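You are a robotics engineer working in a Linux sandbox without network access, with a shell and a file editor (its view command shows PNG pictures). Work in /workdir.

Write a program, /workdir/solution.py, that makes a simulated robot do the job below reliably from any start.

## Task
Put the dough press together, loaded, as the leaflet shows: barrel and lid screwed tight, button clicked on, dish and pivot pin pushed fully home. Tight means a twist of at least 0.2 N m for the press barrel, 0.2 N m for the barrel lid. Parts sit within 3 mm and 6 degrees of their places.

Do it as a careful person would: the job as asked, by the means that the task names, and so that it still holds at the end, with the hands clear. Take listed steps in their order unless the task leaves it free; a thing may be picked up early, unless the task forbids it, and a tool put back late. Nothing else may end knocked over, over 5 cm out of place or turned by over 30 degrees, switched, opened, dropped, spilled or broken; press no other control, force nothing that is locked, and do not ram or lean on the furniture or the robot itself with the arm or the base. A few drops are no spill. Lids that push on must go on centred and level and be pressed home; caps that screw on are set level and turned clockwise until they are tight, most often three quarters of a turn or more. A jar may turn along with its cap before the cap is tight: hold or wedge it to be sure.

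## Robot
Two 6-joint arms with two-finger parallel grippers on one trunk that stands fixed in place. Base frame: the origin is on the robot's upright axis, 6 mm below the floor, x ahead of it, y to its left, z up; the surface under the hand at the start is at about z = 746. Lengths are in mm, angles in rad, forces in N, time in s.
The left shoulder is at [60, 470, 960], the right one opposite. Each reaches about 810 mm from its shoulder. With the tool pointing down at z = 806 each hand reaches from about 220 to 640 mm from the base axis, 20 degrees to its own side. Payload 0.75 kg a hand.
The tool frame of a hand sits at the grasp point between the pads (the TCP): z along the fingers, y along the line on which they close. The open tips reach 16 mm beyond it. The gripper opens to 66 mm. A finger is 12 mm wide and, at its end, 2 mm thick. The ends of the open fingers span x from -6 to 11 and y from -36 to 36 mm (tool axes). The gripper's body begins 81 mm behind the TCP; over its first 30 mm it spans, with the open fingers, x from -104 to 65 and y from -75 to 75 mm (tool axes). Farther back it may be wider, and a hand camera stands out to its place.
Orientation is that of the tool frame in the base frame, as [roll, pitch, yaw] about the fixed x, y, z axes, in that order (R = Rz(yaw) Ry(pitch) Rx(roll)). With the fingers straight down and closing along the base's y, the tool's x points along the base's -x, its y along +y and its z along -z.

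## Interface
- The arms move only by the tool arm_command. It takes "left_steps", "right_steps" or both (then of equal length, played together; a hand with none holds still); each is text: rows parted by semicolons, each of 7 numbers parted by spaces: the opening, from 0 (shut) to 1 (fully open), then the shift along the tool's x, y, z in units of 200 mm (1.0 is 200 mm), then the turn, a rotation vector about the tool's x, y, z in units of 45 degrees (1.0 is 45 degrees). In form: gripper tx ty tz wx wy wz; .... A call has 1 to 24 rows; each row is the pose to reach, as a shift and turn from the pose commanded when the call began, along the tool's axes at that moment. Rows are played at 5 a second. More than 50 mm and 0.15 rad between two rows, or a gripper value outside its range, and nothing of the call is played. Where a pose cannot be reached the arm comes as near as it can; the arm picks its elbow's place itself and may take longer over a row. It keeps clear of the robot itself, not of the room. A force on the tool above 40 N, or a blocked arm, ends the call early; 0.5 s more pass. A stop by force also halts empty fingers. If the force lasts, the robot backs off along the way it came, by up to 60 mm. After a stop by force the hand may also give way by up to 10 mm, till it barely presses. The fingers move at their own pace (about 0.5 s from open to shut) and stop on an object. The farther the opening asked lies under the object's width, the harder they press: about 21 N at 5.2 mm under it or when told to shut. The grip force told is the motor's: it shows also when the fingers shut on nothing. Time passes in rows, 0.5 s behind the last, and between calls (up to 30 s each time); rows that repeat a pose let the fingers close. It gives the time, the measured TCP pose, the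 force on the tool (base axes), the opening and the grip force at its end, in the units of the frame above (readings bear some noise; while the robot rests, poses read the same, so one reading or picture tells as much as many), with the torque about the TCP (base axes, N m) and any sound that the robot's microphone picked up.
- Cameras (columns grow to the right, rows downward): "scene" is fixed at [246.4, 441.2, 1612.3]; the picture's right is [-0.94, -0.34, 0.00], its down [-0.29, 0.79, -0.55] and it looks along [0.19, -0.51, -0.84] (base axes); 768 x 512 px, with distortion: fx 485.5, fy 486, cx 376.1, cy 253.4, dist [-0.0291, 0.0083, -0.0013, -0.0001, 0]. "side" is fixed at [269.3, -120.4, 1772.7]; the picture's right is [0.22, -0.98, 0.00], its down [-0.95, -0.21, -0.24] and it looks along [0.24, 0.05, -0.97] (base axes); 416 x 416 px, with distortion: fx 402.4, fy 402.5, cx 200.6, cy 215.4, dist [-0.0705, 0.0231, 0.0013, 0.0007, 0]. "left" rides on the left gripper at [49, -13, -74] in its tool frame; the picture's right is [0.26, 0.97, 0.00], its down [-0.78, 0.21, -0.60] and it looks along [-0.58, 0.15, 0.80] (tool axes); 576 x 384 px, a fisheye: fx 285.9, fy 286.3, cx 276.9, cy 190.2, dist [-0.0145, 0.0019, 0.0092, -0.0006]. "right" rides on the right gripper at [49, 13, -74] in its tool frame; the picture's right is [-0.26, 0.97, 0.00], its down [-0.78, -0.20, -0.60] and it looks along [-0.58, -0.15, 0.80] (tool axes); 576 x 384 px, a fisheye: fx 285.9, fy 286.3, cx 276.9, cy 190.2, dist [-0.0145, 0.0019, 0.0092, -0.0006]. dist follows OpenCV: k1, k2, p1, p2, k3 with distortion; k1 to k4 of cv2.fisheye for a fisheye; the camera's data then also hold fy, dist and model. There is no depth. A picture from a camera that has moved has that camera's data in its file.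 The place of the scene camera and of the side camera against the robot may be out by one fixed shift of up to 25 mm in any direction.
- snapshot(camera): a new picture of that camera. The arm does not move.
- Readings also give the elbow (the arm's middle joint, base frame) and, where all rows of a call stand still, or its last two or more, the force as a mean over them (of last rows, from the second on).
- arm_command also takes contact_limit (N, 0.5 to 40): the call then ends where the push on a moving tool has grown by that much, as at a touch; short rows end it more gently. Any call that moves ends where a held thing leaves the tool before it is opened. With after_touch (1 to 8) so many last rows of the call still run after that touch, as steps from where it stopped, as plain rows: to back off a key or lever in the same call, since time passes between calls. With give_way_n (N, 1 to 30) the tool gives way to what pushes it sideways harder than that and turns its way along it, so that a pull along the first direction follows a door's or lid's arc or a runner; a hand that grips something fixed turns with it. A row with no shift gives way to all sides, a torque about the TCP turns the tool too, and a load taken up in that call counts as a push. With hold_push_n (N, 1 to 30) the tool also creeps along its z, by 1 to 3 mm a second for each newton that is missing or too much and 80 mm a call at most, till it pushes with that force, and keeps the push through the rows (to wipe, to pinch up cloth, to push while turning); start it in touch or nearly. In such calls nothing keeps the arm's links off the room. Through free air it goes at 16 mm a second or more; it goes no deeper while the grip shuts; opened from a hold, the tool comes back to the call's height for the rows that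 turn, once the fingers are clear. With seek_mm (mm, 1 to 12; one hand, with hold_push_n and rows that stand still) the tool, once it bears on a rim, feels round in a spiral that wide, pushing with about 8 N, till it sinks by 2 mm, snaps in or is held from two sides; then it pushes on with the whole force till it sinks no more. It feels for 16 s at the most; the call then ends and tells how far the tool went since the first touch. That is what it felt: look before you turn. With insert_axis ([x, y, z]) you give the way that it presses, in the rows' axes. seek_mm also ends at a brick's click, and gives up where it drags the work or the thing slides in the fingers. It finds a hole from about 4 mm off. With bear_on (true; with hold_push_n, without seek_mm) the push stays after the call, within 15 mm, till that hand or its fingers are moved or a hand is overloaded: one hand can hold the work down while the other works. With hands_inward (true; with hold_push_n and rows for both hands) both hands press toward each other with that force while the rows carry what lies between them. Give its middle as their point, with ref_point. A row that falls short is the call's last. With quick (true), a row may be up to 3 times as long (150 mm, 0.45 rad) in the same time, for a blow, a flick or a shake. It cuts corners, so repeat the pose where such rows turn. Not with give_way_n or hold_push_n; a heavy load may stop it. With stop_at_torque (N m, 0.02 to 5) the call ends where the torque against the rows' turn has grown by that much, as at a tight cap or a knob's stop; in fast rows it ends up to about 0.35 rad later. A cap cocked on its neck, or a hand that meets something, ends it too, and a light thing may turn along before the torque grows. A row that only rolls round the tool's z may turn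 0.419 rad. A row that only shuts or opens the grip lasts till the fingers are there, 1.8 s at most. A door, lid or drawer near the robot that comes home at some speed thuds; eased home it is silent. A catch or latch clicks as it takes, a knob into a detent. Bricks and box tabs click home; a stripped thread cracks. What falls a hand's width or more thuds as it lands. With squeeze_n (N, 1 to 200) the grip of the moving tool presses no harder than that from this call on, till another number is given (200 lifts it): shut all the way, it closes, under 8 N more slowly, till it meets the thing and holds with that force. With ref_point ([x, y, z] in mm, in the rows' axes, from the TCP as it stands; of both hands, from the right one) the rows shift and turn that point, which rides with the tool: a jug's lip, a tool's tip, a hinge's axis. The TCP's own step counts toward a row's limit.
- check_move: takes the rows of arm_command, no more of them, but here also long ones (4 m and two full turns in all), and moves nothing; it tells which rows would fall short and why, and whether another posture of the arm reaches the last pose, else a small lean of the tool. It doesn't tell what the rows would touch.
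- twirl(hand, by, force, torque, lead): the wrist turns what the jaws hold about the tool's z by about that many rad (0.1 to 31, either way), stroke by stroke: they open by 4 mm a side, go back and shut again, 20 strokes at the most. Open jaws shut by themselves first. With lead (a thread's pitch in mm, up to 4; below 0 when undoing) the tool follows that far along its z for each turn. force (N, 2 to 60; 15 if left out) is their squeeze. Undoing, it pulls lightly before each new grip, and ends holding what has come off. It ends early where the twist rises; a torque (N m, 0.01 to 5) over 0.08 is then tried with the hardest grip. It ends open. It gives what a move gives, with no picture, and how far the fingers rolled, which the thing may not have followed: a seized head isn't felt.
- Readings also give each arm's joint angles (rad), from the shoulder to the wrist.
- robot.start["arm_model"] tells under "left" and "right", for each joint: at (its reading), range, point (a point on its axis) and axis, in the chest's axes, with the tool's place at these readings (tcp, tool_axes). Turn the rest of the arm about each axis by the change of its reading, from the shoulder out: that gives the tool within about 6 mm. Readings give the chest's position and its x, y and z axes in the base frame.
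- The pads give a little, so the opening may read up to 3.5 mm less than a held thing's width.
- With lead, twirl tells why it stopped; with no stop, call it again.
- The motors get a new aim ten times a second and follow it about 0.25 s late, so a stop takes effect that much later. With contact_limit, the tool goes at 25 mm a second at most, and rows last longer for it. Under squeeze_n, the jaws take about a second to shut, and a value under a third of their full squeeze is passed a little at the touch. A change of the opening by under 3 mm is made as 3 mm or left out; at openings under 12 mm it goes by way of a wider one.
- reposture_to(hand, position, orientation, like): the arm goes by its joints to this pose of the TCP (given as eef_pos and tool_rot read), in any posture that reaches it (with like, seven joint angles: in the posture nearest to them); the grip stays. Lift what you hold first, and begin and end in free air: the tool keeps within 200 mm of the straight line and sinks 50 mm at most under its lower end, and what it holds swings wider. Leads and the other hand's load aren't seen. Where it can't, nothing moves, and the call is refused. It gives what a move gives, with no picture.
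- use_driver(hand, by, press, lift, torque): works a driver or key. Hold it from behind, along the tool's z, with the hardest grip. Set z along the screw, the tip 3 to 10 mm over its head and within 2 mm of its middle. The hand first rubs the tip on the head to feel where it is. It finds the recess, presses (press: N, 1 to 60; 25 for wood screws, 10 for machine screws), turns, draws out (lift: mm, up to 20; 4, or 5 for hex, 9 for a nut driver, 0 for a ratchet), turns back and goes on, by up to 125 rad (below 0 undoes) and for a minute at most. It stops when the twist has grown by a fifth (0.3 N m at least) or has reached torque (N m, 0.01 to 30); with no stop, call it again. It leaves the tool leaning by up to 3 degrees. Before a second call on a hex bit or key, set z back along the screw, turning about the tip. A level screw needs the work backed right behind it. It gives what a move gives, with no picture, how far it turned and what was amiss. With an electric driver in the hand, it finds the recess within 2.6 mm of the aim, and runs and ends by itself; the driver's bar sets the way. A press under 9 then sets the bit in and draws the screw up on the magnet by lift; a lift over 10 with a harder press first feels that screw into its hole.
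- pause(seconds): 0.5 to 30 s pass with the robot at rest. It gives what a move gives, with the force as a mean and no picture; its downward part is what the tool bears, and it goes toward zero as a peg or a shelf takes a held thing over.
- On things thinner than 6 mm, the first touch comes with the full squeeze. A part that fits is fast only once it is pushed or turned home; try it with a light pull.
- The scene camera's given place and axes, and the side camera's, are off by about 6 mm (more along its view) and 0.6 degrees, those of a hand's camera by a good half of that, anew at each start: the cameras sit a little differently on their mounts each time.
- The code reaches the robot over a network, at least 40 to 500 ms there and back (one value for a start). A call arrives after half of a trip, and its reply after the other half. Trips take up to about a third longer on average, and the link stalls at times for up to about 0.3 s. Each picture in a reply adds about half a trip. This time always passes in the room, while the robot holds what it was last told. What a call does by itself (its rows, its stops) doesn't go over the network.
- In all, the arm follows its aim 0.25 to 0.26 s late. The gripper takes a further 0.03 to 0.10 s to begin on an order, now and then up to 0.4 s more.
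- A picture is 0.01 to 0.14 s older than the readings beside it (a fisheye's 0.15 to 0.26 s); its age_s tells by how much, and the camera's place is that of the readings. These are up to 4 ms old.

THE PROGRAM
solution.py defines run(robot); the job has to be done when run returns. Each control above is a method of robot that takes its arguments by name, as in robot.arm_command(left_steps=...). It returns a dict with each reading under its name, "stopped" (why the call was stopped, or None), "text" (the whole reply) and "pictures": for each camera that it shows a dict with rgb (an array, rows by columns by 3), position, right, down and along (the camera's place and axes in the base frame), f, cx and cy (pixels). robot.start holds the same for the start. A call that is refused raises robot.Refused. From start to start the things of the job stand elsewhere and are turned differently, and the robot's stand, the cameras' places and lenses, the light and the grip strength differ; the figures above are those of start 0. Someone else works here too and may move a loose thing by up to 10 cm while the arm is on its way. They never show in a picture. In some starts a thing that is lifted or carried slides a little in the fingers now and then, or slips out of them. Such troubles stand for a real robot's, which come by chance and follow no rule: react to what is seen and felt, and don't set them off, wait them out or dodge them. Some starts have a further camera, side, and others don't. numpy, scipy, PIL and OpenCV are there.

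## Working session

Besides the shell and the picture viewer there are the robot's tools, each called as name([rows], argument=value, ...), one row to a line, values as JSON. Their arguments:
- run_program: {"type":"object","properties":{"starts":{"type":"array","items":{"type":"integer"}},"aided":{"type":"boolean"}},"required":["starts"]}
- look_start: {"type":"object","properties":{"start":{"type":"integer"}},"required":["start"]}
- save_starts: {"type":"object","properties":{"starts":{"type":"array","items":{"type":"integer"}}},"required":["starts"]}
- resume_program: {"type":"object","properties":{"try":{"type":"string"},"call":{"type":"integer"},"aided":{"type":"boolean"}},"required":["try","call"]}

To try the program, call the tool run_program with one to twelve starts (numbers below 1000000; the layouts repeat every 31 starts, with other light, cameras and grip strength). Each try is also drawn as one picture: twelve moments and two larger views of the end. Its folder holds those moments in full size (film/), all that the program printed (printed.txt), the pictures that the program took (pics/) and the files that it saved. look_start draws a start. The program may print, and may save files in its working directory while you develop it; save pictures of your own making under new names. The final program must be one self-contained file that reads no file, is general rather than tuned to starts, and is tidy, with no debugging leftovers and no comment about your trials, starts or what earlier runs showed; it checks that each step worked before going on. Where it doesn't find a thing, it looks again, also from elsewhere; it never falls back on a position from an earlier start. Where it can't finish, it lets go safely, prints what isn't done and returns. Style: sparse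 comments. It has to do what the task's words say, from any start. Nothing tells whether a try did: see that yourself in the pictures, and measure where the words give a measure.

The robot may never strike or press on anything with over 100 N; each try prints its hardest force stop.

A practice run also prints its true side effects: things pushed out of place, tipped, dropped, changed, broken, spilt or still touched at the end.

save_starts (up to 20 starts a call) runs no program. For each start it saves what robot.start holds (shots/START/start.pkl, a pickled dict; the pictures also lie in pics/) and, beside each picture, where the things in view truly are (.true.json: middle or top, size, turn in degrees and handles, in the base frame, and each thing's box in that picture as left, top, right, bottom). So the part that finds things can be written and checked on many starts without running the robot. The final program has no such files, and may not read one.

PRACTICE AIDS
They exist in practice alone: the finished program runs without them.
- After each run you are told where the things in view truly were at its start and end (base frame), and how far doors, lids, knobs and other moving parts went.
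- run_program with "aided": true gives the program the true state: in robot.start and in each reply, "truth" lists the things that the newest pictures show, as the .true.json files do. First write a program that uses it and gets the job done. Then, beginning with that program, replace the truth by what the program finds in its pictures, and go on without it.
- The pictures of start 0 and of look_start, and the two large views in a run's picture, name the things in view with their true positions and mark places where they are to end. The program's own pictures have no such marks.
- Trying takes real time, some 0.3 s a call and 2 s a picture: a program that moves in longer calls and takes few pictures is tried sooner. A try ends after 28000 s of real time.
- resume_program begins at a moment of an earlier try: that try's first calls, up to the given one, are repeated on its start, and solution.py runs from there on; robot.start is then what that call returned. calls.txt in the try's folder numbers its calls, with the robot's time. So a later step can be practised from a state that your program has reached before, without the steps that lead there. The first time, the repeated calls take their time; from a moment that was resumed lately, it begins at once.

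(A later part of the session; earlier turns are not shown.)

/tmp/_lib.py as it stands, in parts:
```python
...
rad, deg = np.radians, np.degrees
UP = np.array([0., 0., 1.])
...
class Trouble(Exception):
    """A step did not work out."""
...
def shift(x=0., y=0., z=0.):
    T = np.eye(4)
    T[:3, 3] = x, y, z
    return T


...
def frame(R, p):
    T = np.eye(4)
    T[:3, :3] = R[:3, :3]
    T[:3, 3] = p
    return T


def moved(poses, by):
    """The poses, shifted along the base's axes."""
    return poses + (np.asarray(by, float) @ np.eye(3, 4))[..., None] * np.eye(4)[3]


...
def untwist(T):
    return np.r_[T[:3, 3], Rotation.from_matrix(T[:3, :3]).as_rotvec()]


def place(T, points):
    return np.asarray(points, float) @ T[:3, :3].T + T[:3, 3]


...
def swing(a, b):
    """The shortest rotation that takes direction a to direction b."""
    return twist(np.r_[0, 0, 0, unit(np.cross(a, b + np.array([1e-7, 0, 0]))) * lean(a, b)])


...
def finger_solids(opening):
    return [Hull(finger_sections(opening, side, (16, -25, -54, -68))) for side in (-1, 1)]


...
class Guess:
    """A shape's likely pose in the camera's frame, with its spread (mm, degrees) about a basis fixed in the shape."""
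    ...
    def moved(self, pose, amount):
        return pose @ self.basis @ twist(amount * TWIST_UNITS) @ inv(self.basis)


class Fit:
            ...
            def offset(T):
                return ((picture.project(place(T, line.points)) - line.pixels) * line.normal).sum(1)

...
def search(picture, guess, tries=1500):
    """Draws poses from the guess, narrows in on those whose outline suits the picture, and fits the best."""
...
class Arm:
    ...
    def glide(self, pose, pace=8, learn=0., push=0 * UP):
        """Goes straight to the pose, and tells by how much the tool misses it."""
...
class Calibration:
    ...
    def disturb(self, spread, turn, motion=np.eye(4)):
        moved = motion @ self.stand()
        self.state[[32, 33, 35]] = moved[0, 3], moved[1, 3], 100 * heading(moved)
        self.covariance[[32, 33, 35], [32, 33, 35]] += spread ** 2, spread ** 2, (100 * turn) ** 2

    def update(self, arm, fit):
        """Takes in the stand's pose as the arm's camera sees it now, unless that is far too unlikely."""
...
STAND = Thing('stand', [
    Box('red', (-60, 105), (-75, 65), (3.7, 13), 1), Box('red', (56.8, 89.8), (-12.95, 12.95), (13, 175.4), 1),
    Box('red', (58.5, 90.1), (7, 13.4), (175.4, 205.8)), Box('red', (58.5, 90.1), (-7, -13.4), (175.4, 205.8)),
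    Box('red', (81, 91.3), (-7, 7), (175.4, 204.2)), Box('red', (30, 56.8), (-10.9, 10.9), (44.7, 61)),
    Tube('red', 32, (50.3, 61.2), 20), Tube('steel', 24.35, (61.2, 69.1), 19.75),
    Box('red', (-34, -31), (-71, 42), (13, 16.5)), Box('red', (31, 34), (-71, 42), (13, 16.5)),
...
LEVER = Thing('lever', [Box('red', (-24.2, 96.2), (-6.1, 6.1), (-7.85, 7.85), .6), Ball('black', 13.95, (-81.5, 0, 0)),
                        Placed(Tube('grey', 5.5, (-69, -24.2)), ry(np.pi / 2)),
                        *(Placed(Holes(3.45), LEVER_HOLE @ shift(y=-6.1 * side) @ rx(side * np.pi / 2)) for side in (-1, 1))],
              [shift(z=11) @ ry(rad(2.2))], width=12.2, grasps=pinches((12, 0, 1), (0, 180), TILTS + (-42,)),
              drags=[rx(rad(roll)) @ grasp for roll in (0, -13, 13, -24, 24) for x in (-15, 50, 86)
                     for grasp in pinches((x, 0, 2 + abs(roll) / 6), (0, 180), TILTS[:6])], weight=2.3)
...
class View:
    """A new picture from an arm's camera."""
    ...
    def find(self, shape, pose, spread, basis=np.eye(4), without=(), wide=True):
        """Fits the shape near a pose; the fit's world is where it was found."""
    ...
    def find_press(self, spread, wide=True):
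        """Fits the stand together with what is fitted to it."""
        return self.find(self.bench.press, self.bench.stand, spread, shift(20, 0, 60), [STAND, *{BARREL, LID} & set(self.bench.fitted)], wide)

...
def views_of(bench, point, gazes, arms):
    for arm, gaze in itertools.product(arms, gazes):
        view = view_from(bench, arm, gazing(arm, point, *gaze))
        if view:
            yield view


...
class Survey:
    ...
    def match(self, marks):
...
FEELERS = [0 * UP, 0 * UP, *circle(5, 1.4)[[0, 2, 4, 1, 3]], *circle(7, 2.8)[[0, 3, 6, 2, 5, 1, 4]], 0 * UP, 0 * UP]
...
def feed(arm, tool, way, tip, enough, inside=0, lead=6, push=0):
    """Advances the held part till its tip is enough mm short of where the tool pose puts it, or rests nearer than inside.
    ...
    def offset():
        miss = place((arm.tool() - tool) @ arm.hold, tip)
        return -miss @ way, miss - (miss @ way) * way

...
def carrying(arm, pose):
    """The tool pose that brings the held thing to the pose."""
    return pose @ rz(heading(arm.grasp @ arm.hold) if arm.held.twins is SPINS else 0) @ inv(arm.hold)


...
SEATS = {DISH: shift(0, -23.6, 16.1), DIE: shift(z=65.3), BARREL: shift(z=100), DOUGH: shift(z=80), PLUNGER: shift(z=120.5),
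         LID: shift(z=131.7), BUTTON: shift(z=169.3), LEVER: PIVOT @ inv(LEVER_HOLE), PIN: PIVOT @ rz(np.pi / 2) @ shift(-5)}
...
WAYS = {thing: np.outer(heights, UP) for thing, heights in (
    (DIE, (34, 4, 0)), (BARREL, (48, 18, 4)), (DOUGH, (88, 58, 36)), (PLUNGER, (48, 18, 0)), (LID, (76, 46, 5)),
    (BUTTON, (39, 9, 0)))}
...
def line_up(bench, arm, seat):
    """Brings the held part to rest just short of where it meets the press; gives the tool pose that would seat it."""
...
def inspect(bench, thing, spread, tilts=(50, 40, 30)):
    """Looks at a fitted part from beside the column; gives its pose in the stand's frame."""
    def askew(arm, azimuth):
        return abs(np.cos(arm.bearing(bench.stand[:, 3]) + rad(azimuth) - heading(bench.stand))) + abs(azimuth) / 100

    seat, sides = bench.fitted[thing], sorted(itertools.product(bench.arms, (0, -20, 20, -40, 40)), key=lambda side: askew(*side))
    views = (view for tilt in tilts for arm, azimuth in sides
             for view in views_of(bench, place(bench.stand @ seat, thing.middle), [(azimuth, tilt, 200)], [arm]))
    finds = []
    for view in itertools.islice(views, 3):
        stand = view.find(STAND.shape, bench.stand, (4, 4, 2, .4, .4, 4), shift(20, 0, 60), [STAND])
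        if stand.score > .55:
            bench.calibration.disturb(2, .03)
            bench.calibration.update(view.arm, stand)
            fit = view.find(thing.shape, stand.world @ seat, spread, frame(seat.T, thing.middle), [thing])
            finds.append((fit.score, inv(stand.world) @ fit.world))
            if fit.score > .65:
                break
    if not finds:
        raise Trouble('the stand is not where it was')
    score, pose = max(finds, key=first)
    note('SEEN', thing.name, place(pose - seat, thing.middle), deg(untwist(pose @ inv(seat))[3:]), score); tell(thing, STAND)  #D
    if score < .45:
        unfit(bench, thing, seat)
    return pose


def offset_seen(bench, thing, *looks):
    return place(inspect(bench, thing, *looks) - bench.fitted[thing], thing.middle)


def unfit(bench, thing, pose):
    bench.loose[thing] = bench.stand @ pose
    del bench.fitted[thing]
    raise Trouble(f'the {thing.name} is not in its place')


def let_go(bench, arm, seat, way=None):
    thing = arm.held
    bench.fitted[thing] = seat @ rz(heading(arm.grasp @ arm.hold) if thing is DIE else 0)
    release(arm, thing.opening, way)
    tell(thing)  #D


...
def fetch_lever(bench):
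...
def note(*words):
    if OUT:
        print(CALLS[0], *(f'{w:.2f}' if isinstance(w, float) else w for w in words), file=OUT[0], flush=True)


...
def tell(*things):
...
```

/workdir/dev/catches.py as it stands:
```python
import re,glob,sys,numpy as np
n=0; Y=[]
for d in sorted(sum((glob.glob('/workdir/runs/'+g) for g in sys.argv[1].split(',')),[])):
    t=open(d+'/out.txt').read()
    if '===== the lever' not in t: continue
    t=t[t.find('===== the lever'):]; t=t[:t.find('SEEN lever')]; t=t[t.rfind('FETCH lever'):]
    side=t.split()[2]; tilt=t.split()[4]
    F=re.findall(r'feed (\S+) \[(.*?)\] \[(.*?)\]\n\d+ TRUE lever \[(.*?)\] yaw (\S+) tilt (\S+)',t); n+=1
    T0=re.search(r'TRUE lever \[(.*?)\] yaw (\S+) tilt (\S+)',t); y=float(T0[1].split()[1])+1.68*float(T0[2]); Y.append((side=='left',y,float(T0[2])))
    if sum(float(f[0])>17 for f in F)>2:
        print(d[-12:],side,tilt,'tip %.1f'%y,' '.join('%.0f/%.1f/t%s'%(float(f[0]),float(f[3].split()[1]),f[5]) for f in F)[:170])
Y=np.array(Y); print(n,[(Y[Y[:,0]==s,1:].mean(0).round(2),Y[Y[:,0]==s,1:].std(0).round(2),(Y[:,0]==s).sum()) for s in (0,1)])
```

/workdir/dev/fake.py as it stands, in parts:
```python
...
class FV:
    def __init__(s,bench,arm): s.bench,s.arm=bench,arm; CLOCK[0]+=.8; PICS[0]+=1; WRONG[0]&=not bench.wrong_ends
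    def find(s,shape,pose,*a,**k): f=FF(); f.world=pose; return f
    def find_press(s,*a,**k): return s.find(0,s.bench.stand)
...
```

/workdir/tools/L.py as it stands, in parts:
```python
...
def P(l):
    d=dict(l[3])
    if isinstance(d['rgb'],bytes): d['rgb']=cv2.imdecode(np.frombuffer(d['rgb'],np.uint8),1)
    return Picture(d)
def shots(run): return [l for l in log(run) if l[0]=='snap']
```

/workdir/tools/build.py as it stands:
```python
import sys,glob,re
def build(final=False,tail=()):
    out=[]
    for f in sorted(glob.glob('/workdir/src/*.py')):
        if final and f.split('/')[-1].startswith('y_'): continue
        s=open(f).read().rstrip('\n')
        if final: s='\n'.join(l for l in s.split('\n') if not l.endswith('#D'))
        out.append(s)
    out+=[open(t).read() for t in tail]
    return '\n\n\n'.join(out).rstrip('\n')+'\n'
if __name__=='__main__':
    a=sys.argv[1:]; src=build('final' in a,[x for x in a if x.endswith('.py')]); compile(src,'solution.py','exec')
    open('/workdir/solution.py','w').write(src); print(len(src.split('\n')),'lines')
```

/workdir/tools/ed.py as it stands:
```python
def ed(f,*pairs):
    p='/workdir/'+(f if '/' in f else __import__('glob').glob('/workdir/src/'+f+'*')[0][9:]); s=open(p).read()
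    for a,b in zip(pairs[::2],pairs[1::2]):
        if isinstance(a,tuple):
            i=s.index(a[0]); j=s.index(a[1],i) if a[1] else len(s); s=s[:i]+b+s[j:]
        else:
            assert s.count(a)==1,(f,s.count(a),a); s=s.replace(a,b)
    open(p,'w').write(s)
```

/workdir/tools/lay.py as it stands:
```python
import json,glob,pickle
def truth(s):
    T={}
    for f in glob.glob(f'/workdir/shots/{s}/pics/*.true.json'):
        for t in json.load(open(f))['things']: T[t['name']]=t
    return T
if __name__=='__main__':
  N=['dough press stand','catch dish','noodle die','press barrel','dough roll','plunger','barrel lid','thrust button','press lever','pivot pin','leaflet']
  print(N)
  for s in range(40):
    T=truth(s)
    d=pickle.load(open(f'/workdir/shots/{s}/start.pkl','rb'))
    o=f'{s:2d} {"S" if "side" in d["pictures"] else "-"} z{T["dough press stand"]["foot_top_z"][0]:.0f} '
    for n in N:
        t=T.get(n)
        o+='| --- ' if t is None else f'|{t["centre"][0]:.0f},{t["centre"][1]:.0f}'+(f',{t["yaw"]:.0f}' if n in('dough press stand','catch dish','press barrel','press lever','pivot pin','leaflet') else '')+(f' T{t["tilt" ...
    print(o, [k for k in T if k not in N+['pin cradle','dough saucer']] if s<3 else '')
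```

```bash
cd /workdir && sed -i "s/    side=t.split/    if 'TRUE lever' not in t: continue\n    side=t.split/" dev/catches.py && python3 dev/catches.py '052*,054*,055*,056*,060*,061*,062*'
```

```text
/056_start72 left -0.00 tip -1.3 22/0.8/t4 22/0.8/t4 22/0.8/t4 21/0.5/t5 20/5.0/t4 18/3.8/t4 16/3.5/t4 14/6.1/t4 11/7.2/t4 9/7.7/t4 7/10.1/t4 5/10.6/t4 3/10.6/t4
061_start103 left -0.00 tip 0.8 23/1.2/t0 21/1.9/t0 21/1.9/t0 16/1.2/t0 10/1.8/t0 5/1.1/t0 -1/-0.3/t0
061_start105 left -12.00 tip -0.9 22/-2.1/t0 22/-2.1/t0 17/-0.5/t0 13/-1.1/t0 8/-0.7/t0 4/-0.4/t0 0/-0.9/t0
062_start106 left -32.00 tip -1.8 21/-0.2/t1 20/0.7/t1 19/1.5/t2 17/2.4/t4 16/1.9/t4 13/3.8/t5 9/2.5/t5 5/2.8/t5 -1/2.4/t5
062_start111 left -0.00 tip -1.8 22/0.7/t1 21/0.7/t2 21/-0.7/t5 19/0.7/t8 18/0.7/t8 11/-1.1/t10 5/-0.9/t10 -1/-1.4/t10
062_start117 right 30.00 tip -0.3 23/-2.3/t2 23/-2.3/t3 22/-2.3/t3 21/-1.2/t3 17/-4.7/t3 11/-3.9/t2 5/-4.0/t2 1/-4.2/t3
83 [(array([ 0.6 , -0.07]), array([0.97, 0.68]), np.int64(15)), (array([-2.5 , -0.75]), array([20.44,  5.91]), np.int64(68))]
```

```bash
cd /workdir && cat dev/t_run.py && sed -i 's/^Y=np.array(Y);/Y=np.array(Y); Y=Y[abs(Y[:,1])<5];/' dev/catches.py && python3 dev/catches.py '052*,054*,055*,056*,060*,061*,062*' | tail -1; cat dev/reseen.py
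```

```text
import glob as _g
_run, _attempt, _Bench = run, attempt, Bench


def attempt(bench, step, *more):
    _attempt(bench, step, *more)
    bench.left.send([bench.left.order])
    names = lambda d: {t.name: p for t, p in d.items()}
    arms = [{k: v for k, v in vars(a).items() if k not in ('robot', 'reply', 'partner', 'held', 'picture')} for a in bench.arms]
    rest = {k: v for k, v in vars(bench).items() if k not in ('robot', 'arms', 'left', 'right', 'loose', 'fitted', 'calibration')}
    t = bench.left.reply['t']
    pickle.dump(dict(step=step.__name__, calls=CALLS[0], key=np.r_[bench.left.q, bench.right.q], t=t, arms=arms, loose=names(bench.loose), fitted=names(bench.fitted), rest=rest,
                     state=bench.calibration.state, cov=bench.calibration.covariance) | dict(rest=rest | dict(ground=(bench.ground.solid.ends, bench.ground.at))), open(f'cp_{CALLS[0]}_{step.__name__}.pkl', 'wb'))
    note('CHECKPOINT', step.__name__, t, 'cpu', time.process_time()); save_log()


def run(robot):
    global Bench, wake
    robot = Counting(robot)
    if robot.start['t'] > 1:
        robot.start.setdefault('pictures', {})
        for s in ('left', 'right'):
            robot.start['pictures'][s] = pickle.load(open('/workdir/shots/0/start.pkl', 'rb'))['pictures'][s]
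        bench = _Bench(robot); key = np.r_[bench.left.q, bench.right.q]
        cp = min((pickle.load(open(f, 'rb')) for f in _g.glob('/workdir/runs/*/cp_*.pkl') if open(f, 'rb').read(1)), key=lambda c: 100 * abs(c['key'] - key).max() + abs(c['t'] - robot.start['t']))
        note('RESUME', cp['step'], cp['t'], robot.start['t'], abs(cp['key'] - key).max() * 1000)
        by = {t.name: t for t in NAMES}; CALLS[0] = cp['calls']
        for a, d in zip(bench.arms, cp['arms']):
            vars(a).update(d); a.adrift = True
        cp['rest'].pop('either_end', 0); vars(bench).update(cp['rest']); bench.ground = Placed(Box('none', *bench.ground[0].T), bench.ground[1])
        bench.loose, bench.fitted = ({by[k]: v for k, v in cp[w].items()} for w in ('loose', 'fitted'))
        bench.calibration.state, bench.calibration.covariance = cp['state'], cp['cov']
        Bench, wake = lambda robot: bench, lambda bench: None
        for name in list(STEPS):
            if STEPS.pop(name).__name__ == cp['step']: break
    try:
        _run(robot)
    except Exception as e:
        import traceback; note(traceback.format_exc()); print('FAILED', repr(e))
    if TRUTH:
        robot.snapshot(camera='scene'); note('FINAL'); tell(STAND, *SEATS)
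    save_log()
83 [(array([ 0.6 , -0.07]), array([0.97, 0.68]), np.int64(15)), (array([-0.01, -0.03]), array([1.03, 0.46]), np.int64(67))]
"""reseen.py GLOBS things : replays inspect() fits with and without the same-tint rule"""
import sys,re; sys.path.insert(0,'/workdir/tools')
import L
from L import *
by={t.name:t for t in NAMES}; order=list(SEATS); _h=L.hidden
SP={DISH:(2,6,1,.5,.5,2),DIE:(1.5,1.5,2,1.5,1.5,20),BARREL:(1,1,5,1,1,.1),LID:(1,1,5,1,1,.1),PLUNGER:(1,1,8,2,2,.1),BUTTON:(1.5,1.5,3,2,2,.1),LEVER:(3,.7,2,.3,2,1),PIN:(.7,4,.7,1,.1,1)}
NEW={PIN:eval(os.environ.get('PIN','(1,6,.8,2,.1,4)'))}
R={}
for d in sorted(sum((glob.glob('/workdir/runs/'+g) for g in sys.argv[1].split(',')),[])):
    run=d.split('/')[-1]; S={l[2]:l for l in shots(run)}
    for m in re.finditer(r'(\d+) SEEN (\w+) .*\n\d+ TRUE \w+ \[(.*?)\]',open(d+'/out.txt').read()):
        t=by[m[2]]; s=S[int(m[1])]
        if t.name not in sys.argv[2] or len(s[8])<2: continue
        st=s[8][0]['pose']; seat=SEATS[t]; true=np.array(m[3].split(),float)
        bl=[(finger_solids(s[5]),inv(s[6])),(STAND.shape,st)]+[(o.shape,st@SEATS[o]) for o in order[:order.index(t)]]; row=[]
        for h,sp in ((lambda p,b,margin=-.8,tints='':_h(p,b,margin),SP[t]),(_h,NEW.get(t,SP[t]))):
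            L.hidden=h; f=search(P(s),Guess(t.shape,st@seat,sp,frame(seat.T,t.middle),bl)); row+=[*(place(inv(st)@f.pose,t.middle)-true),f.score]
        R.setdefault(t.name,[]).append(row); row=np.array(row)
        if norm(row[:3]-row[4:7])>1.2 or row[7]<.5: print(run,m[1],t.name,row)
for k,v in R.items(): print(k,len(v),np.mean(v,0),np.std(v,0))
```

```bash
cd /workdir && python3 - <<'E'
import re,glob,numpy as np
R=[]
for d in sorted(sum((glob.glob('/workdir/runs/'+g) for g in '052*,054*,055*,056*,060*,061*,062*'.split(',')),[])):
    t=open(d+'/out.txt').read(); f=t[t.rfind('FINAL'):]
    m=re.search(r'TRUE lever \[(.*?)\] yaw (\S+) tilt (\S+)',f); s=re.findall(r'SEEN lever \[(.*?)\] \[(.*?)\] (\S+)\n\d+ TRUE lever \[(.*?)\]',t)
    if not m or not s: continue
    c=np.array(m[1].split(),float); a=np.array(s[-1][0].split(),float); b=np.array(s[-1][3].split(),float)
    if abs(c[0]+15)<6: R.append((c[1],b[1],a[1]))
    if abs(c[1])>1.4 or abs(b[1])>1.9: print(d[-12:],'end',c,m[2],m[3],'laid',b,'seen',a,s[-1][1],s[-1][2])
R=np.array(R); print(len(R),R.mean(0),R.std(0))
E
```

```text
/052_start34 end [-15.    1.4 192. ] 0 1 laid [-15.4   3.7 193. ] seen [0.37 0.59 0.4 ] -0.04  0.   -1.14 0.90
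/052_start40 end [-15.2  -0.4 193. ] 1 0 laid [-15.4  -2.3 192. ] seen [-0.19 -0.33 -2.03]  0.06 -1.21  0.19 0.83
/052_start41 end [-15.7   1.8 192. ] -1 1 laid [-15.4   1.7 192. ] seen [-0.72 -0.03 -1.57]  0.   -1.29 -0.   0.78
/052_start43 end [-16.    1.5 192. ] -1 1 laid [-15.7   2.6 192. ] seen [-0.51 -0.14 -1.04] -0.05 -0.52 -0.03 0.93
/052_start44 end [-15.9   0.5 192. ] 0 1 laid [-14.9   3.3 192. ] seen [-1.12  0.1  -0.93]  0.02 -0.72 -0.25 0.92
/055_start65 end [-15.3   1.3 193. ] 0 0 laid [-15.3   2.7 192. ] seen [ 0.86  0.07 -0.83] -0.07 -0.56  0.12 0.89
/055_start70 end [-16.2   0.2 192. ] 0 1 laid [-15.9   2.1 192. ] seen [-0.06 -0.01 -0.88]  0.02 -0.56  0.21 0.87
/056_start84 end [-16.1   4.1 192. ] -3 1 laid [-14.4  -0.3 192. ] seen [-1.17 -0.54 -2.63]  0.04 -1.55  0.85 0.88
/060_start78 end [-15.5  -1.7 192. ] 1 1 laid [-14.9  -2.4 192. ] seen [-0.27 -0.53 -2.24]  0.03 -1.14  0.08 0.83
/060_start79 end [-1.51e+01 -1.00e-01  1.95e+02] 0 1 laid [-14.7   3.  195. ] seen [1.69 0.7  1.37] -0.09 -0.08 -1.87 0.95
/061_start96 end [-15.9   1.  193. ] 0 1 laid [-17.7   2.2 193. ] seen [-1.59  0.14 -0.29] -0.04 -0.43 -0.36 0.92
062_start106 end [-16.1   0.7 193. ] 0 0 laid [-15.   4. 194.] seen [-0.05  0.13  0.97]  0.01 -0.03 -0.08 0.93
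062_start117 end [-15.5  -1.9 193. ] 2 0 laid [-15.1  -3.9 194. ] seen [-0.54 -0.58 -0.89]  0.01 -1.11  0.6  0.91
81 [ 0.58271605 -0.07160494 -0.2282716 ] [0.75943288 1.49775425 0.22859631]
```

```bash
cd /workdir && python3 - <<'E'
import sys; sys.path.insert(0,'tools')
from ed import ed
ed('k_', ("    seat, sides = bench.fitted[thing], sorted(", "def offset_seen"), '''    def seen(view, stand, wider=1):
        fit = view.find(thing.shape, view.camera @ stand @ seat, np.multiply(spread, wider), frame(seat.T, thing.middle), [thing])
        return fit.score, inv(stand) @ fit.pose, view, stand

    seat, sides = bench.fitted[thing], sorted(itertools.product(bench.arms, (0, -20, 20, -40, 40)), key=lambda side: askew(*side))
    views = (view for tilt in tilts for arm, azimuth in sides
             for view in views_of(bench, place(bench.stand @ seat, thing.middle), [(azimuth, tilt, 200)], [arm]))
    finds = []
    for view in itertools.islice(views, 3):
        stand = view.find(STAND.shape, bench.stand, (4, 4, 2, .4, .4, 4), shift(20, 0, 60), [STAND])
        if stand.score > .55:
            bench.calibration.disturb(2, .03)
            bench.calibration.update(view.arm, stand)
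            finds.append(seen(view, stand.pose))
            if finds[-1][0] > .65:
                break
    if not finds:
        raise Trouble('the stand is not where it was')
    score, pose, *_ = max(finds, key=first)
    note('SEEN', thing.name, place(pose - seat, thing.middle), deg(untwist(pose @ inv(seat))[3:]), score); tell(thing, STAND)  #D
    if score < .45:
        unfit(bench, thing, max((seen(*find[2:], wider) for find in finds for wider in (3, 6)), key=first)[1])
    return pose


''',
"    del bench.fitted[thing]\n", "    note('UNFIT', place(pose, thing.middle), deg(untwist(pose @ inv(bench.fitted[thing]))[3:]))  #D\n    del bench.fitted[thing]\n")
E
python3 tools/build.py dev/t_run.py && cat > /tmp/t.py <<'E'
import sys,re; sys.path.insert(0,'/workdir/tools')
from L import *
S={l[2]:l for l in shots('062_start111')}; order=list(SEATS); t=LEVER; seat=SEATS[t]
for c in (550,552,554,632,634,636,716,718,720):
    s=S[c]; st=s[8][0]['pose']
    bl=[(finger_solids(s[5]),inv(s[6])),(STAND.shape,st)]+[(o.shape,st@SEATS[o]) for o in order[:order.index(t)]]
    for k in (1,3,6):
        f=search(P(s),Guess(t.shape,st@seat,np.multiply((3,.7,2,.3,2,1),k),frame(seat.T,t.middle),bl)); p=inv(st)@f.pose
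        print(c,k,place(p,t.middle).round(1),deg(untwist(p)[3:]).round(),round(f.score,2),end=' | ')
    print()
E
python3 /tmp/t.py | sed -E 's/ +/ /g'
```

```text
2389 lines
550 1 [ -9.9 0.1 191. ] [ 0. -2. -0.] 0.27 | 550 3 [-10.1 -0. 193. ] [ -1. -17. 0.] 0.82 | 550 6 [ -9.9 -0.6 193.2] [ -1. -17. -0.] 0.83 | 
552 1 [-11.6 -0.1 190.8] [ 0. -4. 0.] 0.24 | 552 3 [-10.9 -1.5 192.9] [ -1. -17. 1.] 0.84 | 552 6 [-11. -2.7 193.3] [ -1. -17. 1.] 0.85 | 
554 1 [-10.1 0.6 191.5] [ 0. -8. -0.] 0.25 | 554 3 [-10.5 1.1 193.2] [ -0. -16. 0.] 0.85 | 554 6 [-10.6 1.3 193.2] [ -0. -16. 0.] 0.86 | 
632 1 [-13.8 -0. 191.6] [ 0. -3. 0.] 0.18 | 632 3 [ 0.6 -0.1 195.7] [ -0. -17. -3.] 0.8 | 632 6 [ 0.6 -0.2 195.7] [ -0. -17. -3.] 0.8 | 
634 1 [-15.3 0. 193.6] [-0. -8. 1.] 0.23 | 634 3 [ -0.1 -1.7 195.7] [ -0. -17. 0.] 0.85 | 634 6 [ -0.1 -2.7 196.1] [ -1. -17. -1.] 0.85 | 
636 1 [-11.3 0.1 193.7] [-0. -8. 1.] 0.24 | 636 3 [ 0.2 1.1 195.9] [ 0. -17. -3.] 0.79 | 636 6 [ 0.2 1.1 195.9] [ 0. -17. -3.] 0.78 | 
716 1 [-14.8 0.1 193.8] [-0. -6. 0.] 0.21 | 716 3 [ 2.8 0.1 196.6] [ -0. -17. -3.] 0.78 | 716 6 [ 2.8 -0.5 196.8] [ -1. -17. -4.] 0.77 | 
718 1 [-16.2 0. 193.6] [ 0. -9. 1.] 0.31 | 718 3 [ 1.4 -0.9 196.9] [ -0. -16. -2.] 0.86 | 718 6 [ 1.4 -1.9 197.2] [ -1. -17. -3.] 0.85 | 
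720 1 [-10. 0.1 195.1] [-0. -7. 1.] 0.24 | 720 3 [ 2. 1.8 196.6] [ 0. -17. -4.] 0.82 | 720 6 [ 1.9 1.9 196.6] [ 1. -17. -4.] 0.81 | 
```

```bash
cd /workdir && python3 - <<'E'
import sys; sys.path.insert(0,'tools')
from ed import ed
ed('k_', "max((seen(*find[2:], wider) for find in finds for wider in (3, 6)), key=first)[1]", "max((seen(*find[2:], wider=4) for find in finds), key=first)[1]")
E
python3 tools/build.py dev/t_run.py; sed -i 's/def find(s,shape,pose,\*a,\*\*k): f=FF(); f.world=pose; return f/camera=np.eye(4)\n    def find(s,shape,pose,*a,**k): f=FF(); f.world=f.pose=pose; return f/' dev/fake.py; python3 dev/plan_all.py 9
```

```text
2389 lines
9 ok 6+17s sim 701 [368 -24 -98] S S . dis(l-0 0.1) die(l-22 0.3) <bar bar(l45 0.8) ~bar bar(l-135 0.8) dou(l-12 0.2) plu(l-12 0.2) lid(r-12 0.2) but(l-22 0.2) lev(r15 0.5) pin(r-12 0.3)
```

resume_program(try="062_start111", call=486, aided=true)

```text
start 111: the program ran to its end; ended at 1482 s after 339 calls; force stops 0; side effects: none; picture: runs/063_start111/film.png
truly, at the start (base frame, mm): dough press stand middle [454.0, 86.0, 836.0], turned -28.0 degrees; catch dish middle [341.0, 364.0, 741.0], turned -172.0 degrees; noodle die middle [292.0, 135.0, 740.0], turned 178.0 degrees; dough roll middle [489.0, 282.0, 758.0], turned -122.0 degrees; plunger middle [342.0, -188.0, 761.0], turned -137.0 degrees; press lever middle [653.0, -119.0, 744.0], turned -89.0 degrees; pivot pin middle [395.0, -94.0, 747.0], turned -92.0 degrees; press barrel middle [648.0, 46.0, 762.0], turned -118.0 degrees; barrel lid middle [527.0, -91.0, 742.0], turned -110.0 degrees; thrust button middle [427.0, -205.0, 741.0], turned 161.0 degrees; pin cradle middle [392.0, -95.0, 741.0], turned -90.0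 degrees; dough saucer middle [489.0, 282.0, 739.0], turned -122.0 degrees
truly, at the end (base frame, mm): dough press stand middle [450.0, 60.0, 836.0], turned -47.0 degrees; catch dish middle [412.0, 57.0, 756.0], turned 133.0 degrees; noodle die middle [439.0, 79.0, 805.0], turned 72.0 degrees; dough roll middle [438.0, 79.0, 832.0], turned -141.0 degrees; plunger middle [440.0, 80.0, 881.0], turned -57.0 degrees; press lever middle [387.0, 132.0, 820.0], turned -41.0 degrees; pivot pin middle [395.0, -93.0, 747.0], turned -93.0 degrees; press barrel middle [439.0, 80.0, 833.0], turned -153.0 degrees; barrel lid middle [439.0, 80.0, 875.0], turned -86.0 degrees; thrust button middle [440.0, 80.0, 910.0], turned -118.0 degrees; folded teal t-shirt middle [493.0, 570.0, 762.0]; folded grey t-shirt middle [487.0, 564.0, 743.0]; dough saucer middle [489.0, 281.0, 739.0], turned -122.0 degrees; pink tray middle [413.0, -522.0, 748.0], turned -89.0 degrees; blue tiffin tin middle [609.0, -423.0, 754.0], turned 1.0 degrees; tiffin lid middle [612.0, -583.0, 747.0], turned -89.0 degrees
Gave up because the lever is not to be seen. Not done: the lever, the pin, the last look at the dish.
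```

```bash
cd /workdir; grep -a -E "SEEN|UNFIT|TROUBLE|LOCATE lever|FETCH|ASIDE|held|TRUE lever" runs/063_start111/out.txt | sed -E 's/ +/ /g; s/ \[[0-9]+\. [0-9]+\.\]$//' | cut -c1-100 | head -100 | paste - - | cut -c1-200
```

```text
499 ASIDE lever right -> [295. -30. 742.23] cost 1.91	508 held lever score 0.76 0.54 n 191 moved [-0.3 -0.07 0.58] [ 0.55 -0.15 0.38]
514 FETCH lever left tilt -0.00 cost 0.28 seat 0.05 0.05	523 held lever score 0.93 0.68 n 117 moved [-0.48 0.25 -2.04] [-0.06 -0.48 -0.29]
526 held lever score 0.86 0.58 n 101 moved [ 0. 0. -0.] [-0. 0. 0.01]	528 held lever score 0.86 0.57 n 99 moved [ 0.01 -0. 0. ] [-0. 0. 0.01]
530 TRUE lever [-40.7 0.6 200. ] yaw -1 tilt 1	531 TRUE lever [-37.8 -0.7 200. ] yaw -1 tilt 0
532 TRUE lever [-37.8 0.7 200. ] yaw -1 tilt 1	534 TRUE lever [-36.4 0.7 199. ] yaw -1 tilt 4
536 TRUE lever [-37.1 -0. 198. ] yaw -1 tilt 9	537 TRUE lever [-35. 0.8 198. ] yaw -1 tilt 9
538 TRUE lever [-34.3 0.1 198. ] yaw -1 tilt 9	539 TRUE lever [-37.9 -1.8 197. ] yaw 0 tilt 10
540 TRUE lever [-36.4 -1.7 197. ] yaw 0 tilt 10	541 TRUE lever [-36.4 -1.7 198. ] yaw 0 tilt 10
542 TRUE lever [-35. -1.6 198. ] yaw 0 tilt 10	543 TRUE lever [-34.4 -0.9 198. ] yaw 0 tilt 10
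544 TRUE lever [-32.9 -0.8 198. ] yaw 0 tilt 10	546 TRUE lever [-27.2 0.3 192. ] yaw -1 tilt 15
547 TRUE lever [-27.2 0.3 188. ] yaw -1 tilt 17	548 TRUE lever [-29.3 -0.4 188. ] yaw -1 tilt 17
551 TRUE lever [-73.1 -2. 87. ] yaw 6 tilt 61 [ -4. 178.]	558 SEEN lever [-1. 0.04 1.46] [-0. 1.33 -0.16] 0.18
558 TRUE lever [-73.1 -2. 87. ] yaw 6 tilt 61 [ -4. 178.]	558 UNFIT [ -7.82 -0.32 171.6 ] [-0.01 -5.64 -3.24]
558 TROUBLE Trouble('the lever is not in its place') lay_lever_in>inspect>unfit	595 LOCATE lever [ 376.95 -422.08] merit 0.32 score 0.48 others [0.31 0.3 ]
600 LOCATE lever [469.63 470.15] merit 0.31 score 0.48 others [0.32 0.3 ]	604 LOCATE lever [483.95 468.44] merit 0.30 score 0.49 others [0.32 0.31]
608 LOCATE lever [508.49 472.61] merit 0.26 score 0.42 others [0.32 0.31]	612 TROUBLE Trouble('the lever is not to be seen') take_stock>look_around>locate
648 LOCATE lever [ 477.86 -416.6 ] merit 0.30 score 0.39 others [0.27 0.26]	653 LOCATE lever [489.45 470.85] merit 0.27 score 0.46 others [0.3 0.26]
657 LOCATE lever [522.59 471.01] merit 0.26 score 0.40 others [0.3 0.27]	661 LOCATE lever [469.44 466.71] merit 0.25 score 0.37 others [0.3 0.27]
665 TROUBLE Trouble('the lever is not to be seen') take_stock>look_around>locate	701 LOCATE lever [ 374.32 -417.44] merit 0.29 score 0.36 others [0.28 0.28]
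706 LOCATE lever [465.95 468.89] merit 0.28 score 0.46 others [0.29 0.28]	711 LOCATE lever [517.88 471.13] merit 0.28 score 0.43 others [0.29 0.28]
715 LOCATE lever [480.5 469.76] merit 0.28 score 0.43 others [0.29 0.28]	719 TROUBLE Trouble('the lever is not to be seen') take_stock>look_around>locate
753 LOCATE lever [458.31 470.91] merit 0.32 score 0.53 others [0.32 0.3 ]	757 LOCATE lever [499.18 471.42] merit 0.32 score 0.51 others [0.32 0.22]
761 LOCATE lever [490.81 471.67] merit 0.30 score 0.49 others [0.32 0.22]	765 LOCATE lever [446.91 -44.41] merit 0.22 score 0.35 others [0.32 0.32]
769 TROUBLE Trouble('the lever is not to be seen') take_stock>look_around>locate	806 LOCATE lever [488.35 470.54] merit 0.30 score 0.51 others [0.29 0.28]
810 LOCATE lever [464.54 469.43] merit 0.29 score 0.44 others [0.3 0.28]	814 LOCATE lever [560.04 477.33] merit 0.28 score 0.47 others [0.3 0.29]
818 LOCATE lever [523.69 471.62] merit 0.27 score 0.40 others [0.3 0.29]	822 TROUBLE Trouble('the lever is not to be seen') take_stock>look_around>locate
825 TRUE lever [-73.1 -2. 87. ] yaw 6 tilt 61 [ -4. 178.]	
```

```bash
cd /workdir && python3 - <<'E'
import sys; sys.path.insert(0,'tools')
from ed import ed
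ed('j_', "0 * UP, 0 * UP]\n", "0 * UP, 0 * UP]\nSIDESTEPS = (1.4, -1.4, 2.8, -2.8, 0)\n",
"    deepest, aside, trim, catches = offset()[0]", "    feelers = np.outer(SIDESTEPS, np.cross(UP, way)) if arm.held is LEVER else place(swing(UP, way), FEELERS)\n    deepest, aside, trim, catches = offset()[0]",
"tries >= len(FEELERS)", "tries >= len(feelers)",
"aside = place(swing(UP, way), FEELERS[tries])", "aside = feelers[tries]")
ed('k_', "def press_home(", '''def slide_in(bench, arm, seat, way, slack, *feeding):
    """Feeds the held part in sideways; gives the tool pose that seats it, wherever the stand has been pushed to by then."""
    if not feed(arm, moved(line_up(bench, arm, seat), WAYS[arm.held][2]), way, *feeding):
        raise Trouble(f'the {arm.held.name} does not go in')
    view = View(bench, arm)
    fit = max((view.find_press((spread, spread, 2, .4, .4, spread / 2)) for spread in (2, 10)), key=lambda fit: fit.merit)
    tool = carrying(arm, fit.world @ seat)
    note('DEPTH', arm.held.name, (tool - arm.tool())[:3, 3] @ way, fit.score)  #D
    if fit.score < .5 or (tool - arm.tool())[:3, 3] @ way > slack:
        raise Trouble(f'the stand gave way to the {arm.held.name}')
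    return tool


def press_home(''',
("        arm, seat = fetch_lever(bench)\n", "        for along in range"), '''        (arm, seat), way = fetch_lever(bench), bench.stand[:3, 0]
        tool = slide_in(bench, arm, seat, way, 12, (96, 0, 0), 4, 8, 3.6)
''',
("        if not feed(arm, line_up(bench, arm, seat), way, (25", "        let_go(bench, arm, seat, 20 * UP"), '''        slide_in(bench, arm, seat, way, 18, (25, 0, 0), 1, 3, 4.5, 5)
''')
E
python3 tools/build.py dev/t_run.py; python3 dev/plan_all.py 9; for r in runs/06[012]*; do grep -a -B1 DEPTH $r/out.txt | grep -a -o "score [0-9.]* n [0-9]*"; done | sort | head -8
```

```text
2397 lines
9 ok 6+16s sim 702 [368 -24 -98] S S . dis(l-0 0.1) die(l-22 0.3) <bar bar(l45 0.8) ~bar bar(l-135 0.8) dou(l-12 0.2) plu(l-12 0.2) lid(r-12 0.2) but(l-22 0.2) lev(r15 0.5) pin(r-12 0.3)
score 0.75 n 231
score 0.75 n 270
score 0.75 n 277
score 0.76 n 307
score 0.78 n 218
score 0.78 n 223
score 0.78 n 292
score 0.79 n 120
```

resume_program(try="062_start111", call=486, aided=true)

```text
start 111: the program ran to its end; ended at 1079 s after 98 calls; force stops 0; side effects: none; picture: runs/064_start111/film.png
truly, at the start (base frame, mm): dough press stand middle [454.0, 86.0, 836.0], turned -28.0 degrees; catch dish middle [341.0, 364.0, 741.0], turned -172.0 degrees; noodle die middle [292.0, 135.0, 740.0], turned 178.0 degrees; dough roll middle [489.0, 282.0, 758.0], turned -122.0 degrees; plunger middle [342.0, -188.0, 761.0], turned -137.0 degrees; press lever middle [653.0, -119.0, 744.0], turned -89.0 degrees; pivot pin middle [395.0, -94.0, 747.0], turned -92.0 degrees; press barrel middle [648.0, 46.0, 762.0], turned -118.0 degrees; barrel lid middle [527.0, -91.0, 742.0], turned -110.0 degrees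; thrust button middle [427.0, -205.0, 741.0], turned 161.0 degrees; pin cradle middle [392.0, -95.0, 741.0], turned -90.0 degrees; dough saucer middle [489.0, 282.0, 739.0], turned -122.0 degrees
truly, at the end (base frame, mm): dough press stand middle [441.0, 71.0, 836.0], turned -47.0 degrees; catch dish middle [414.0, 76.0, 756.0], turned 133.0 degrees; press lever middle [420.0, 103.0, 925.0], turned -47.0 degrees; pivot pin middle [475.0, 35.0, 926.0], turned -48.0 degrees; press barrel middle [430.0, 91.0, 833.0], turned -153.0 degrees; barrel lid middle [430.0, 91.0, 875.0], turned -86.0 degrees; thrust button middle [430.0, 91.0, 909.0], turned -112.0 degrees; pink tray middle [413.0, -522.0, 748.0], turned -89.0 degrees; folded teal t-shirt middle [493.0, 570.0, 762.0]; folded grey t-shirt middle [487.0, 564.0, 743.0]; dough saucer middle [489.0, 281.0, 739.0], turned -122.0 degrees; blue tiffin tin middle [609.0, -423.0, 754.0], turned 1.0 degrees; tiffin lid middle [612.0, -583.0, 747.0], turned -89.0 degrees; pin cradle middle [392.0, -94.0, 741.0], turned -90.0 degrees
```

```bash
cd /workdir; awk '$1>=526 && $1<=556' runs/064_start111/out.txt | grep -a -E "SEEN|UNFIT|TROUBLE|DEPTH|feed|held|TRUE lever|fit" | sed -E 's/ +/ /g; s/ \[[0-9]+\. [0-9]+\.\]$//' | cut -c1-100 | head -60
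```

```text
526 held lever score 0.88 0.60 n 103 moved [-0.01 -0. -0. ] [-0. 0. 0.]
526 fit ['stand'] score 0.86 n 172 moved [-0.53 -0.42 -0.13] [-0.05 -0.06 0.31]
528 held lever score 0.83 0.57 n 100 moved [-0. -0. -0.] [-0. 0. 0.]
528 fit ['stand'] score 0.90 n 176 moved [-0.22 -0.12 -0.22] [-0.02 -0.11 0.31]
530 TRUE lever [-39.9 -0.1 199. ] yaw -1 tilt 1
531 feed 20.14 [ 0.14 0.12 -0.25] [0. 0. 0.]
531 TRUE lever [-36.4 -0.7 199. ] yaw 0 tilt 1
532 feed 15.80 [0.06 0.05 0.24] [0. 0. 0.]
532 TRUE lever [-32.1 -0.5 200. ] yaw 0 tilt 1
533 feed 13.13 [ 0.33 0.3 -0.61] [0. 0. 0.]
533 TRUE lever [-28.6 -1.1 199. ] yaw 0 tilt 1
534 feed 9.70 [ 0.2 0.18 -0.18] [0. 0. 0.]
534 TRUE lever [-25.8 -1. 200. ] yaw 0 tilt 1
535 feed 6.43 [0.24 0.21 0.11] [0. 0. 0.]
535 TRUE lever [-22.2 -0.2 200. ] yaw 0 tilt 1
536 feed 2.75 [ 0.49 0.44 -0.4 ] [0. 0. 0.]
536 TRUE lever [-18.7 -0.8 199. ] yaw 0 tilt 1
537 fit ['stand'] score 0.91 n 161 moved [-0.36 0.54 0.41] [-0.12 -0.03 0.41]
537 fit ['stand'] score 0.91 n 161 moved [-0.37 0.55 0.45] [-0.12 -0.02 0.42]
537 DEPTH lever 2.11 0.91
539 TRUE lever [-15.2 0.1 198. ] yaw 0 tilt 1
540 TRUE lever [-15.2 0.1 197. ] yaw 0 tilt 1
541 TRUE lever [-15.2 0.1 193. ] yaw 0 tilt 3
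544 TRUE lever [-15.2 0.1 192. ] yaw 0 tilt 1
547 fit ['stand'] score 0.91 n 165 moved [-0.46 0.22 0.7 ] [ 0.17 -0.01 -0.51]
547 fit ['lever'] score 0.92 n 124 moved [ 0.49 -0.82 -1.93] [-0.92 -0.78 0.15]
547 SEEN lever [ 0.95 -0.18 -1.9 ] [-0.03 -1.2 0.15] 0.92
547 TRUE lever [-15.2 0.1 192. ] yaw 0 tilt 1
550 fit ['pin'] score 0.76 n 53 moved [-1.75 -1.77 1.21] [ 0. 0.07 -4.32]
556 held pin score 0.79 0.49 n 56 moved [ 0.86 0.1 -0.53] [0.01 0.78 0.12]
```

```bash
cd /workdir && cat > dev/t_fault.py <<'E'
_line_up, _slide_in, ERR = line_up, slide_in, [-1.8, 2.5, -3]


def line_up(bench, arm, seat):
    tool = _line_up(bench, arm, seat)
    if arm.held is LEVER and ERR:
        note('INJECT', ERR[0]); tool = moved(tool, ERR.pop(0) * bench.stand[:3, 1])
        arm.glide(moved(tool, bench.stand[:3, :3] @ (-30, 0, 6)), 2, .6); arm.glide(moved(tool, bench.stand[:3, :3] @ (-24, 0, 6)), 2, .6)
    return tool


def slide_in(bench, arm, *more):
    while len(ERR) > 1:
        _slide_in(bench, arm, *more)
        arm.glide(arm.haven, 4)
    return _slide_in(bench, arm, *more)
E
python3 tools/build.py dev/t_run.py dev/t_fault.py
```

```text
2416 lines
```

resume_program(try="062_start111", call=486, aided=true)

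```text
start 111: the program ran to its end; ended at 1266 s after 219 calls; force stops 0; side effects: none; picture: runs/065_start111/film.png
truly, at the start (base frame, mm): dough press stand middle [454.0, 86.0, 836.0], turned -28.0 degrees; catch dish middle [341.0, 364.0, 741.0], turned -172.0 degrees; noodle die middle [292.0, 135.0, 740.0], turned 178.0 degrees; dough roll middle [489.0, 282.0, 758.0], turned -122.0 degrees; plunger middle [342.0, -188.0, 761.0], turned -137.0 degrees; press lever middle [653.0, -119.0, 744.0], turned -89.0 degrees; pivot pin middle [395.0, -94.0, 747.0], turned -92.0 degrees; press barrel middle [648.0, 46.0, 762.0], turned -118.0 degrees; barrel lid middle [527.0, -91.0, 742.0], turned -110.0 degrees; thrust button middle [427.0, -205.0, 741.0], turned 161.0 degrees; pin cradle middle [392.0, -95.0, 741.0], turned -90.0 degrees; dough saucer middle [489.0, 282.0, 739.0], turned -122.0 degrees
truly, at the end (base frame, mm): dough press stand middle [441.0, 71.0, 836.0], turned -47.0 degrees; catch dish middle [414.0, 77.0, 756.0], turned 133.0 degrees; press lever middle [420.0, 103.0, 925.0], turned -47.0 degrees; pivot pin middle [474.0, 35.0, 926.0], turned -48.0 degrees; press barrel middle [430.0, 91.0, 833.0], turned -153.0 degrees; barrel lid middle [430.0, 91.0, 875.0], turned -86.0 degrees; thrust button middle [430.0, 91.0, 908.0], turned -111.0 degrees; pink tray middle [413.0, -522.0, 748.0], turned -89.0 degrees; folded teal t-shirt middle [493.0, 570.0, 762.0]; folded grey t-shirt middle [487.0, 564.0, 743.0]; dough saucer middle [489.0, 281.0, 739.0], turned -122.0 degrees; blue tiffin tin middle [609.0, -423.0, 754.0], turned 1.0 degrees; tiffin lid middle [612.0, -583.0, 747.0], turned -89.0 degrees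; pin cradle middle [393.0, -93.0, 741.0], turned -92.0 degrees
```

```bash
cd /workdir && cat > dev/lev.py <<'E'
import re,sys
t=open('/workdir/runs/'+sys.argv[1]+'/out.txt').read(); t=t[t.find('===== the lever'):]; t=t[:t.find('===== the pin')]
for l in t.split('\n'):
    m=re.match(r'\d+ feed (\S+) \[.*?\] \[(.*?)\]',l)
    if m: a=[float(v) for v in m[2].split()]; print('%.0f(%.1f)'%(float(m[1]),(a[0]**2+a[1]**2)**.5*(1 if a[0]>0 else -1)),end='')
    m=re.match(r'\d+ TRUE lever \[(.*?)\] yaw (\S+) tilt (\S+)',l)
    if m: c=[float(v) for v in m[1].split()]; print('[%.0f %.1f t%s]'%(c[0],c[1],m[3]),end=' ')
    if re.search('INJECT|DEPTH|SEEN|UNFIT|TROUBLE|LOCATE lever|FETCH|ASIDE',l): print('\n'+re.sub(' +',' ',l)[:140])
E
python3 dev/lev.py 065_start111 | grep .
```

```text
499 ASIDE lever right -> [295. -30. 742.23] cost 1.90
514 FETCH lever left tilt -0.00 cost 0.28 seat 0.05 0.05
[-40 -0.1 t0] 
530 INJECT -1.80
22(-0.0)[-38 -2.2 t0] 21(-0.0)[-38 -2.2 t0] 21(1.4)[-38 -0.7 t1] 21(-1.4)[-38 -3.6 t4] 20(2.8)[-37 1.4 t7] 14(-2.8)[-32 -4.8 t9] 9(-2.8)[-26 -4.6 t9] 4(-2.8)[-21 -4.4 t9] 
545 DEPTH lever 3.43 0.91
[-39 0.6 t10] 
553 INJECT 2.50
22(-0.0)[-37 2.8 t9] 22(-0.0)[-37 2.8 t10] 17(1.4)[-32 2.3 t11] 14(1.4)[-29 2.4 t11] 10(1.4)[-25 2.5 t11] 6(1.4)[-22 2.0 t11] 2(1.4)[-17 2.1 t11] 
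564 DEPTH lever 1.64 0.90
[-38 0.7 t12] 
572 INJECT -3
20(-0.0)[-36 -2.8 t12] 17(-0.0)[-31 -2.6 t12] 14(-0.0)[-29 -3.3 t12] 10(-0.0)[-25 -3.1 t12] 7(-0.0)[-21 -3.0 t12] 2(-0.0)[-17 -3.6 t12] 
581 DEPTH lever 2.07 0.94
[-12 0.9 t13] [-10 1.7 t14] [-8 1.7 t14] [-5 1.8 t15] [-4 1.9 t15] [-2 1.9 t16] [-0 1.3 t17] [0 2.0 t17] [-1 2.0 t18] [-6 3.9 t12] 
598 SEEN lever [ 1.05 -0.02 -0.9 ] [ -0.06 -11.4 0.81] 0.66
[-6 3.9 t12] 
598 UNFIT [-13.45 0.05 192.6 ] [ -0.06 -11.4 0.81]
598 TROUBLE Trouble('the lever is not in its place') lay_lever_in>unfit
633 LOCATE lever [426.36 98.45] merit 0.57 score 0.84 others []
633 FETCH lever left tilt -0.00 cost 0.15 seat 0.05 0.05
39(-0.0)[-7 4.6 t12] 34(-0.0)[-5 4.6 t12] 29(-0.0)[-7 4.6 t12] 24(-0.0)[-7 4.6 t12] [-40 -0.1 t1] 21(-0.0)[-37 -0.0 t1] 17(-0.0)[-33 0.1 t1] 13(-0.0)[-29 0.3 t1] 9(-0.0)[-26 0.4 t1] 6(-0.0)[-22 0.5 t1] 3(-0.0)[-19 0.6 t1] 
659 DEPTH lever 2.87 0.90
[-14 0.8 t1] [-14 0.8 t2] [-15 1.5 t2] [-16 0.7 t1] 
669 SEEN lever [ 1.04 -0.16 -1.48] [-0.03 -0.88 0.09] 0.96
[-16 0.7 t1] 
```

```bash
cd /workdir && python3 - <<'E'
import sys; sys.path.insert(0,'tools')
from ed import ed
ed('j_', "SIDESTEPS = (1.4, -1.4, 2.8, -2.8, 0)", "SIDESTEPS = (1.4, -1.4, 2.7, -2.7, .5, -.7)",
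"    feelers = np.outer(SIDESTEPS, np.cross(UP, way)) if arm.held is LEVER else place(swing(UP, way), FEELERS)\n",
"    feelers, run_up = (np.outer(SIDESTEPS, np.cross(UP, way)), (9, 2)) if arm.held is LEVER else (place(swing(UP, way), FEELERS), [3])\n",
"            arm.glide(moved(tool, aside + trim - way * (short + 3)), 3)\n", "            for back in run_up:\n                arm.glide(moved(tool, aside + trim - way * (short + back)), 3)\n")
E
python3 tools/build.py dev/t_run.py dev/t_fault.py
```

```text
2417 lines
```

resume_program(try="062_start111", call=486, aided=true)

```text
start 111: the program ran to its end; ended at 1437 s after 325 calls; force stops 0; side effects: none; picture: runs/066_start111/film.png
truly, at the start (base frame, mm): dough press stand middle [454.0, 86.0, 836.0], turned -28.0 degrees; catch dish middle [341.0, 364.0, 741.0], turned -172.0 degrees; noodle die middle [292.0, 135.0, 740.0], turned 178.0 degrees; dough roll middle [489.0, 282.0, 758.0], turned -122.0 degrees; plunger middle [342.0, -188.0, 761.0], turned -137.0 degrees; press lever middle [653.0, -119.0, 744.0], turned -89.0 degrees; pivot pin middle [395.0, -94.0, 747.0], turned -92.0 degrees; press barrel middle [648.0, 46.0, 762.0], turned -118.0 degrees; barrel lid middle [527.0, -91.0, 742.0], turned -110.0 degrees; thrust button middle [427.0, -205.0, 741.0], turned 161.0 degrees; pin cradle middle [392.0, -95.0, 741.0], turned -90.0 degrees; dough saucer middle [489.0, 282.0, 739.0], turned -122.0 degrees
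truly, at the end (base frame, mm): dough press stand middle [442.0, 71.0, 836.0], turned -47.0 degrees; catch dish middle [415.0, 76.0, 756.0], turned 133.0 degrees; press lever middle [420.0, 103.0, 925.0], turned -47.0 degrees; pivot pin middle [476.0, 35.0, 926.0], turned -48.0 degrees; press barrel middle [430.0, 91.0, 833.0], turned -153.0 degrees; barrel lid middle [430.0, 91.0, 875.0], turned -86.0 degrees; thrust button middle [431.0, 91.0, 909.0], turned -111.0 degrees; pink tray middle [413.0, -522.0, 748.0], turned -89.0 degrees; folded teal t-shirt middle [493.0, 570.0, 762.0]; folded grey t-shirt middle [487.0, 564.0, 743.0]; dough saucer middle [489.0, 281.0, 739.0], turned -122.0 degrees; blue tiffin tin middle [609.0, -423.0, 754.0], turned 1.0 degrees; tiffin lid middle [612.0, -583.0, 747.0], turned -89.0 degrees; pin cradle middle [392.0, -95.0, 741.0], turned -92.0 degrees
```

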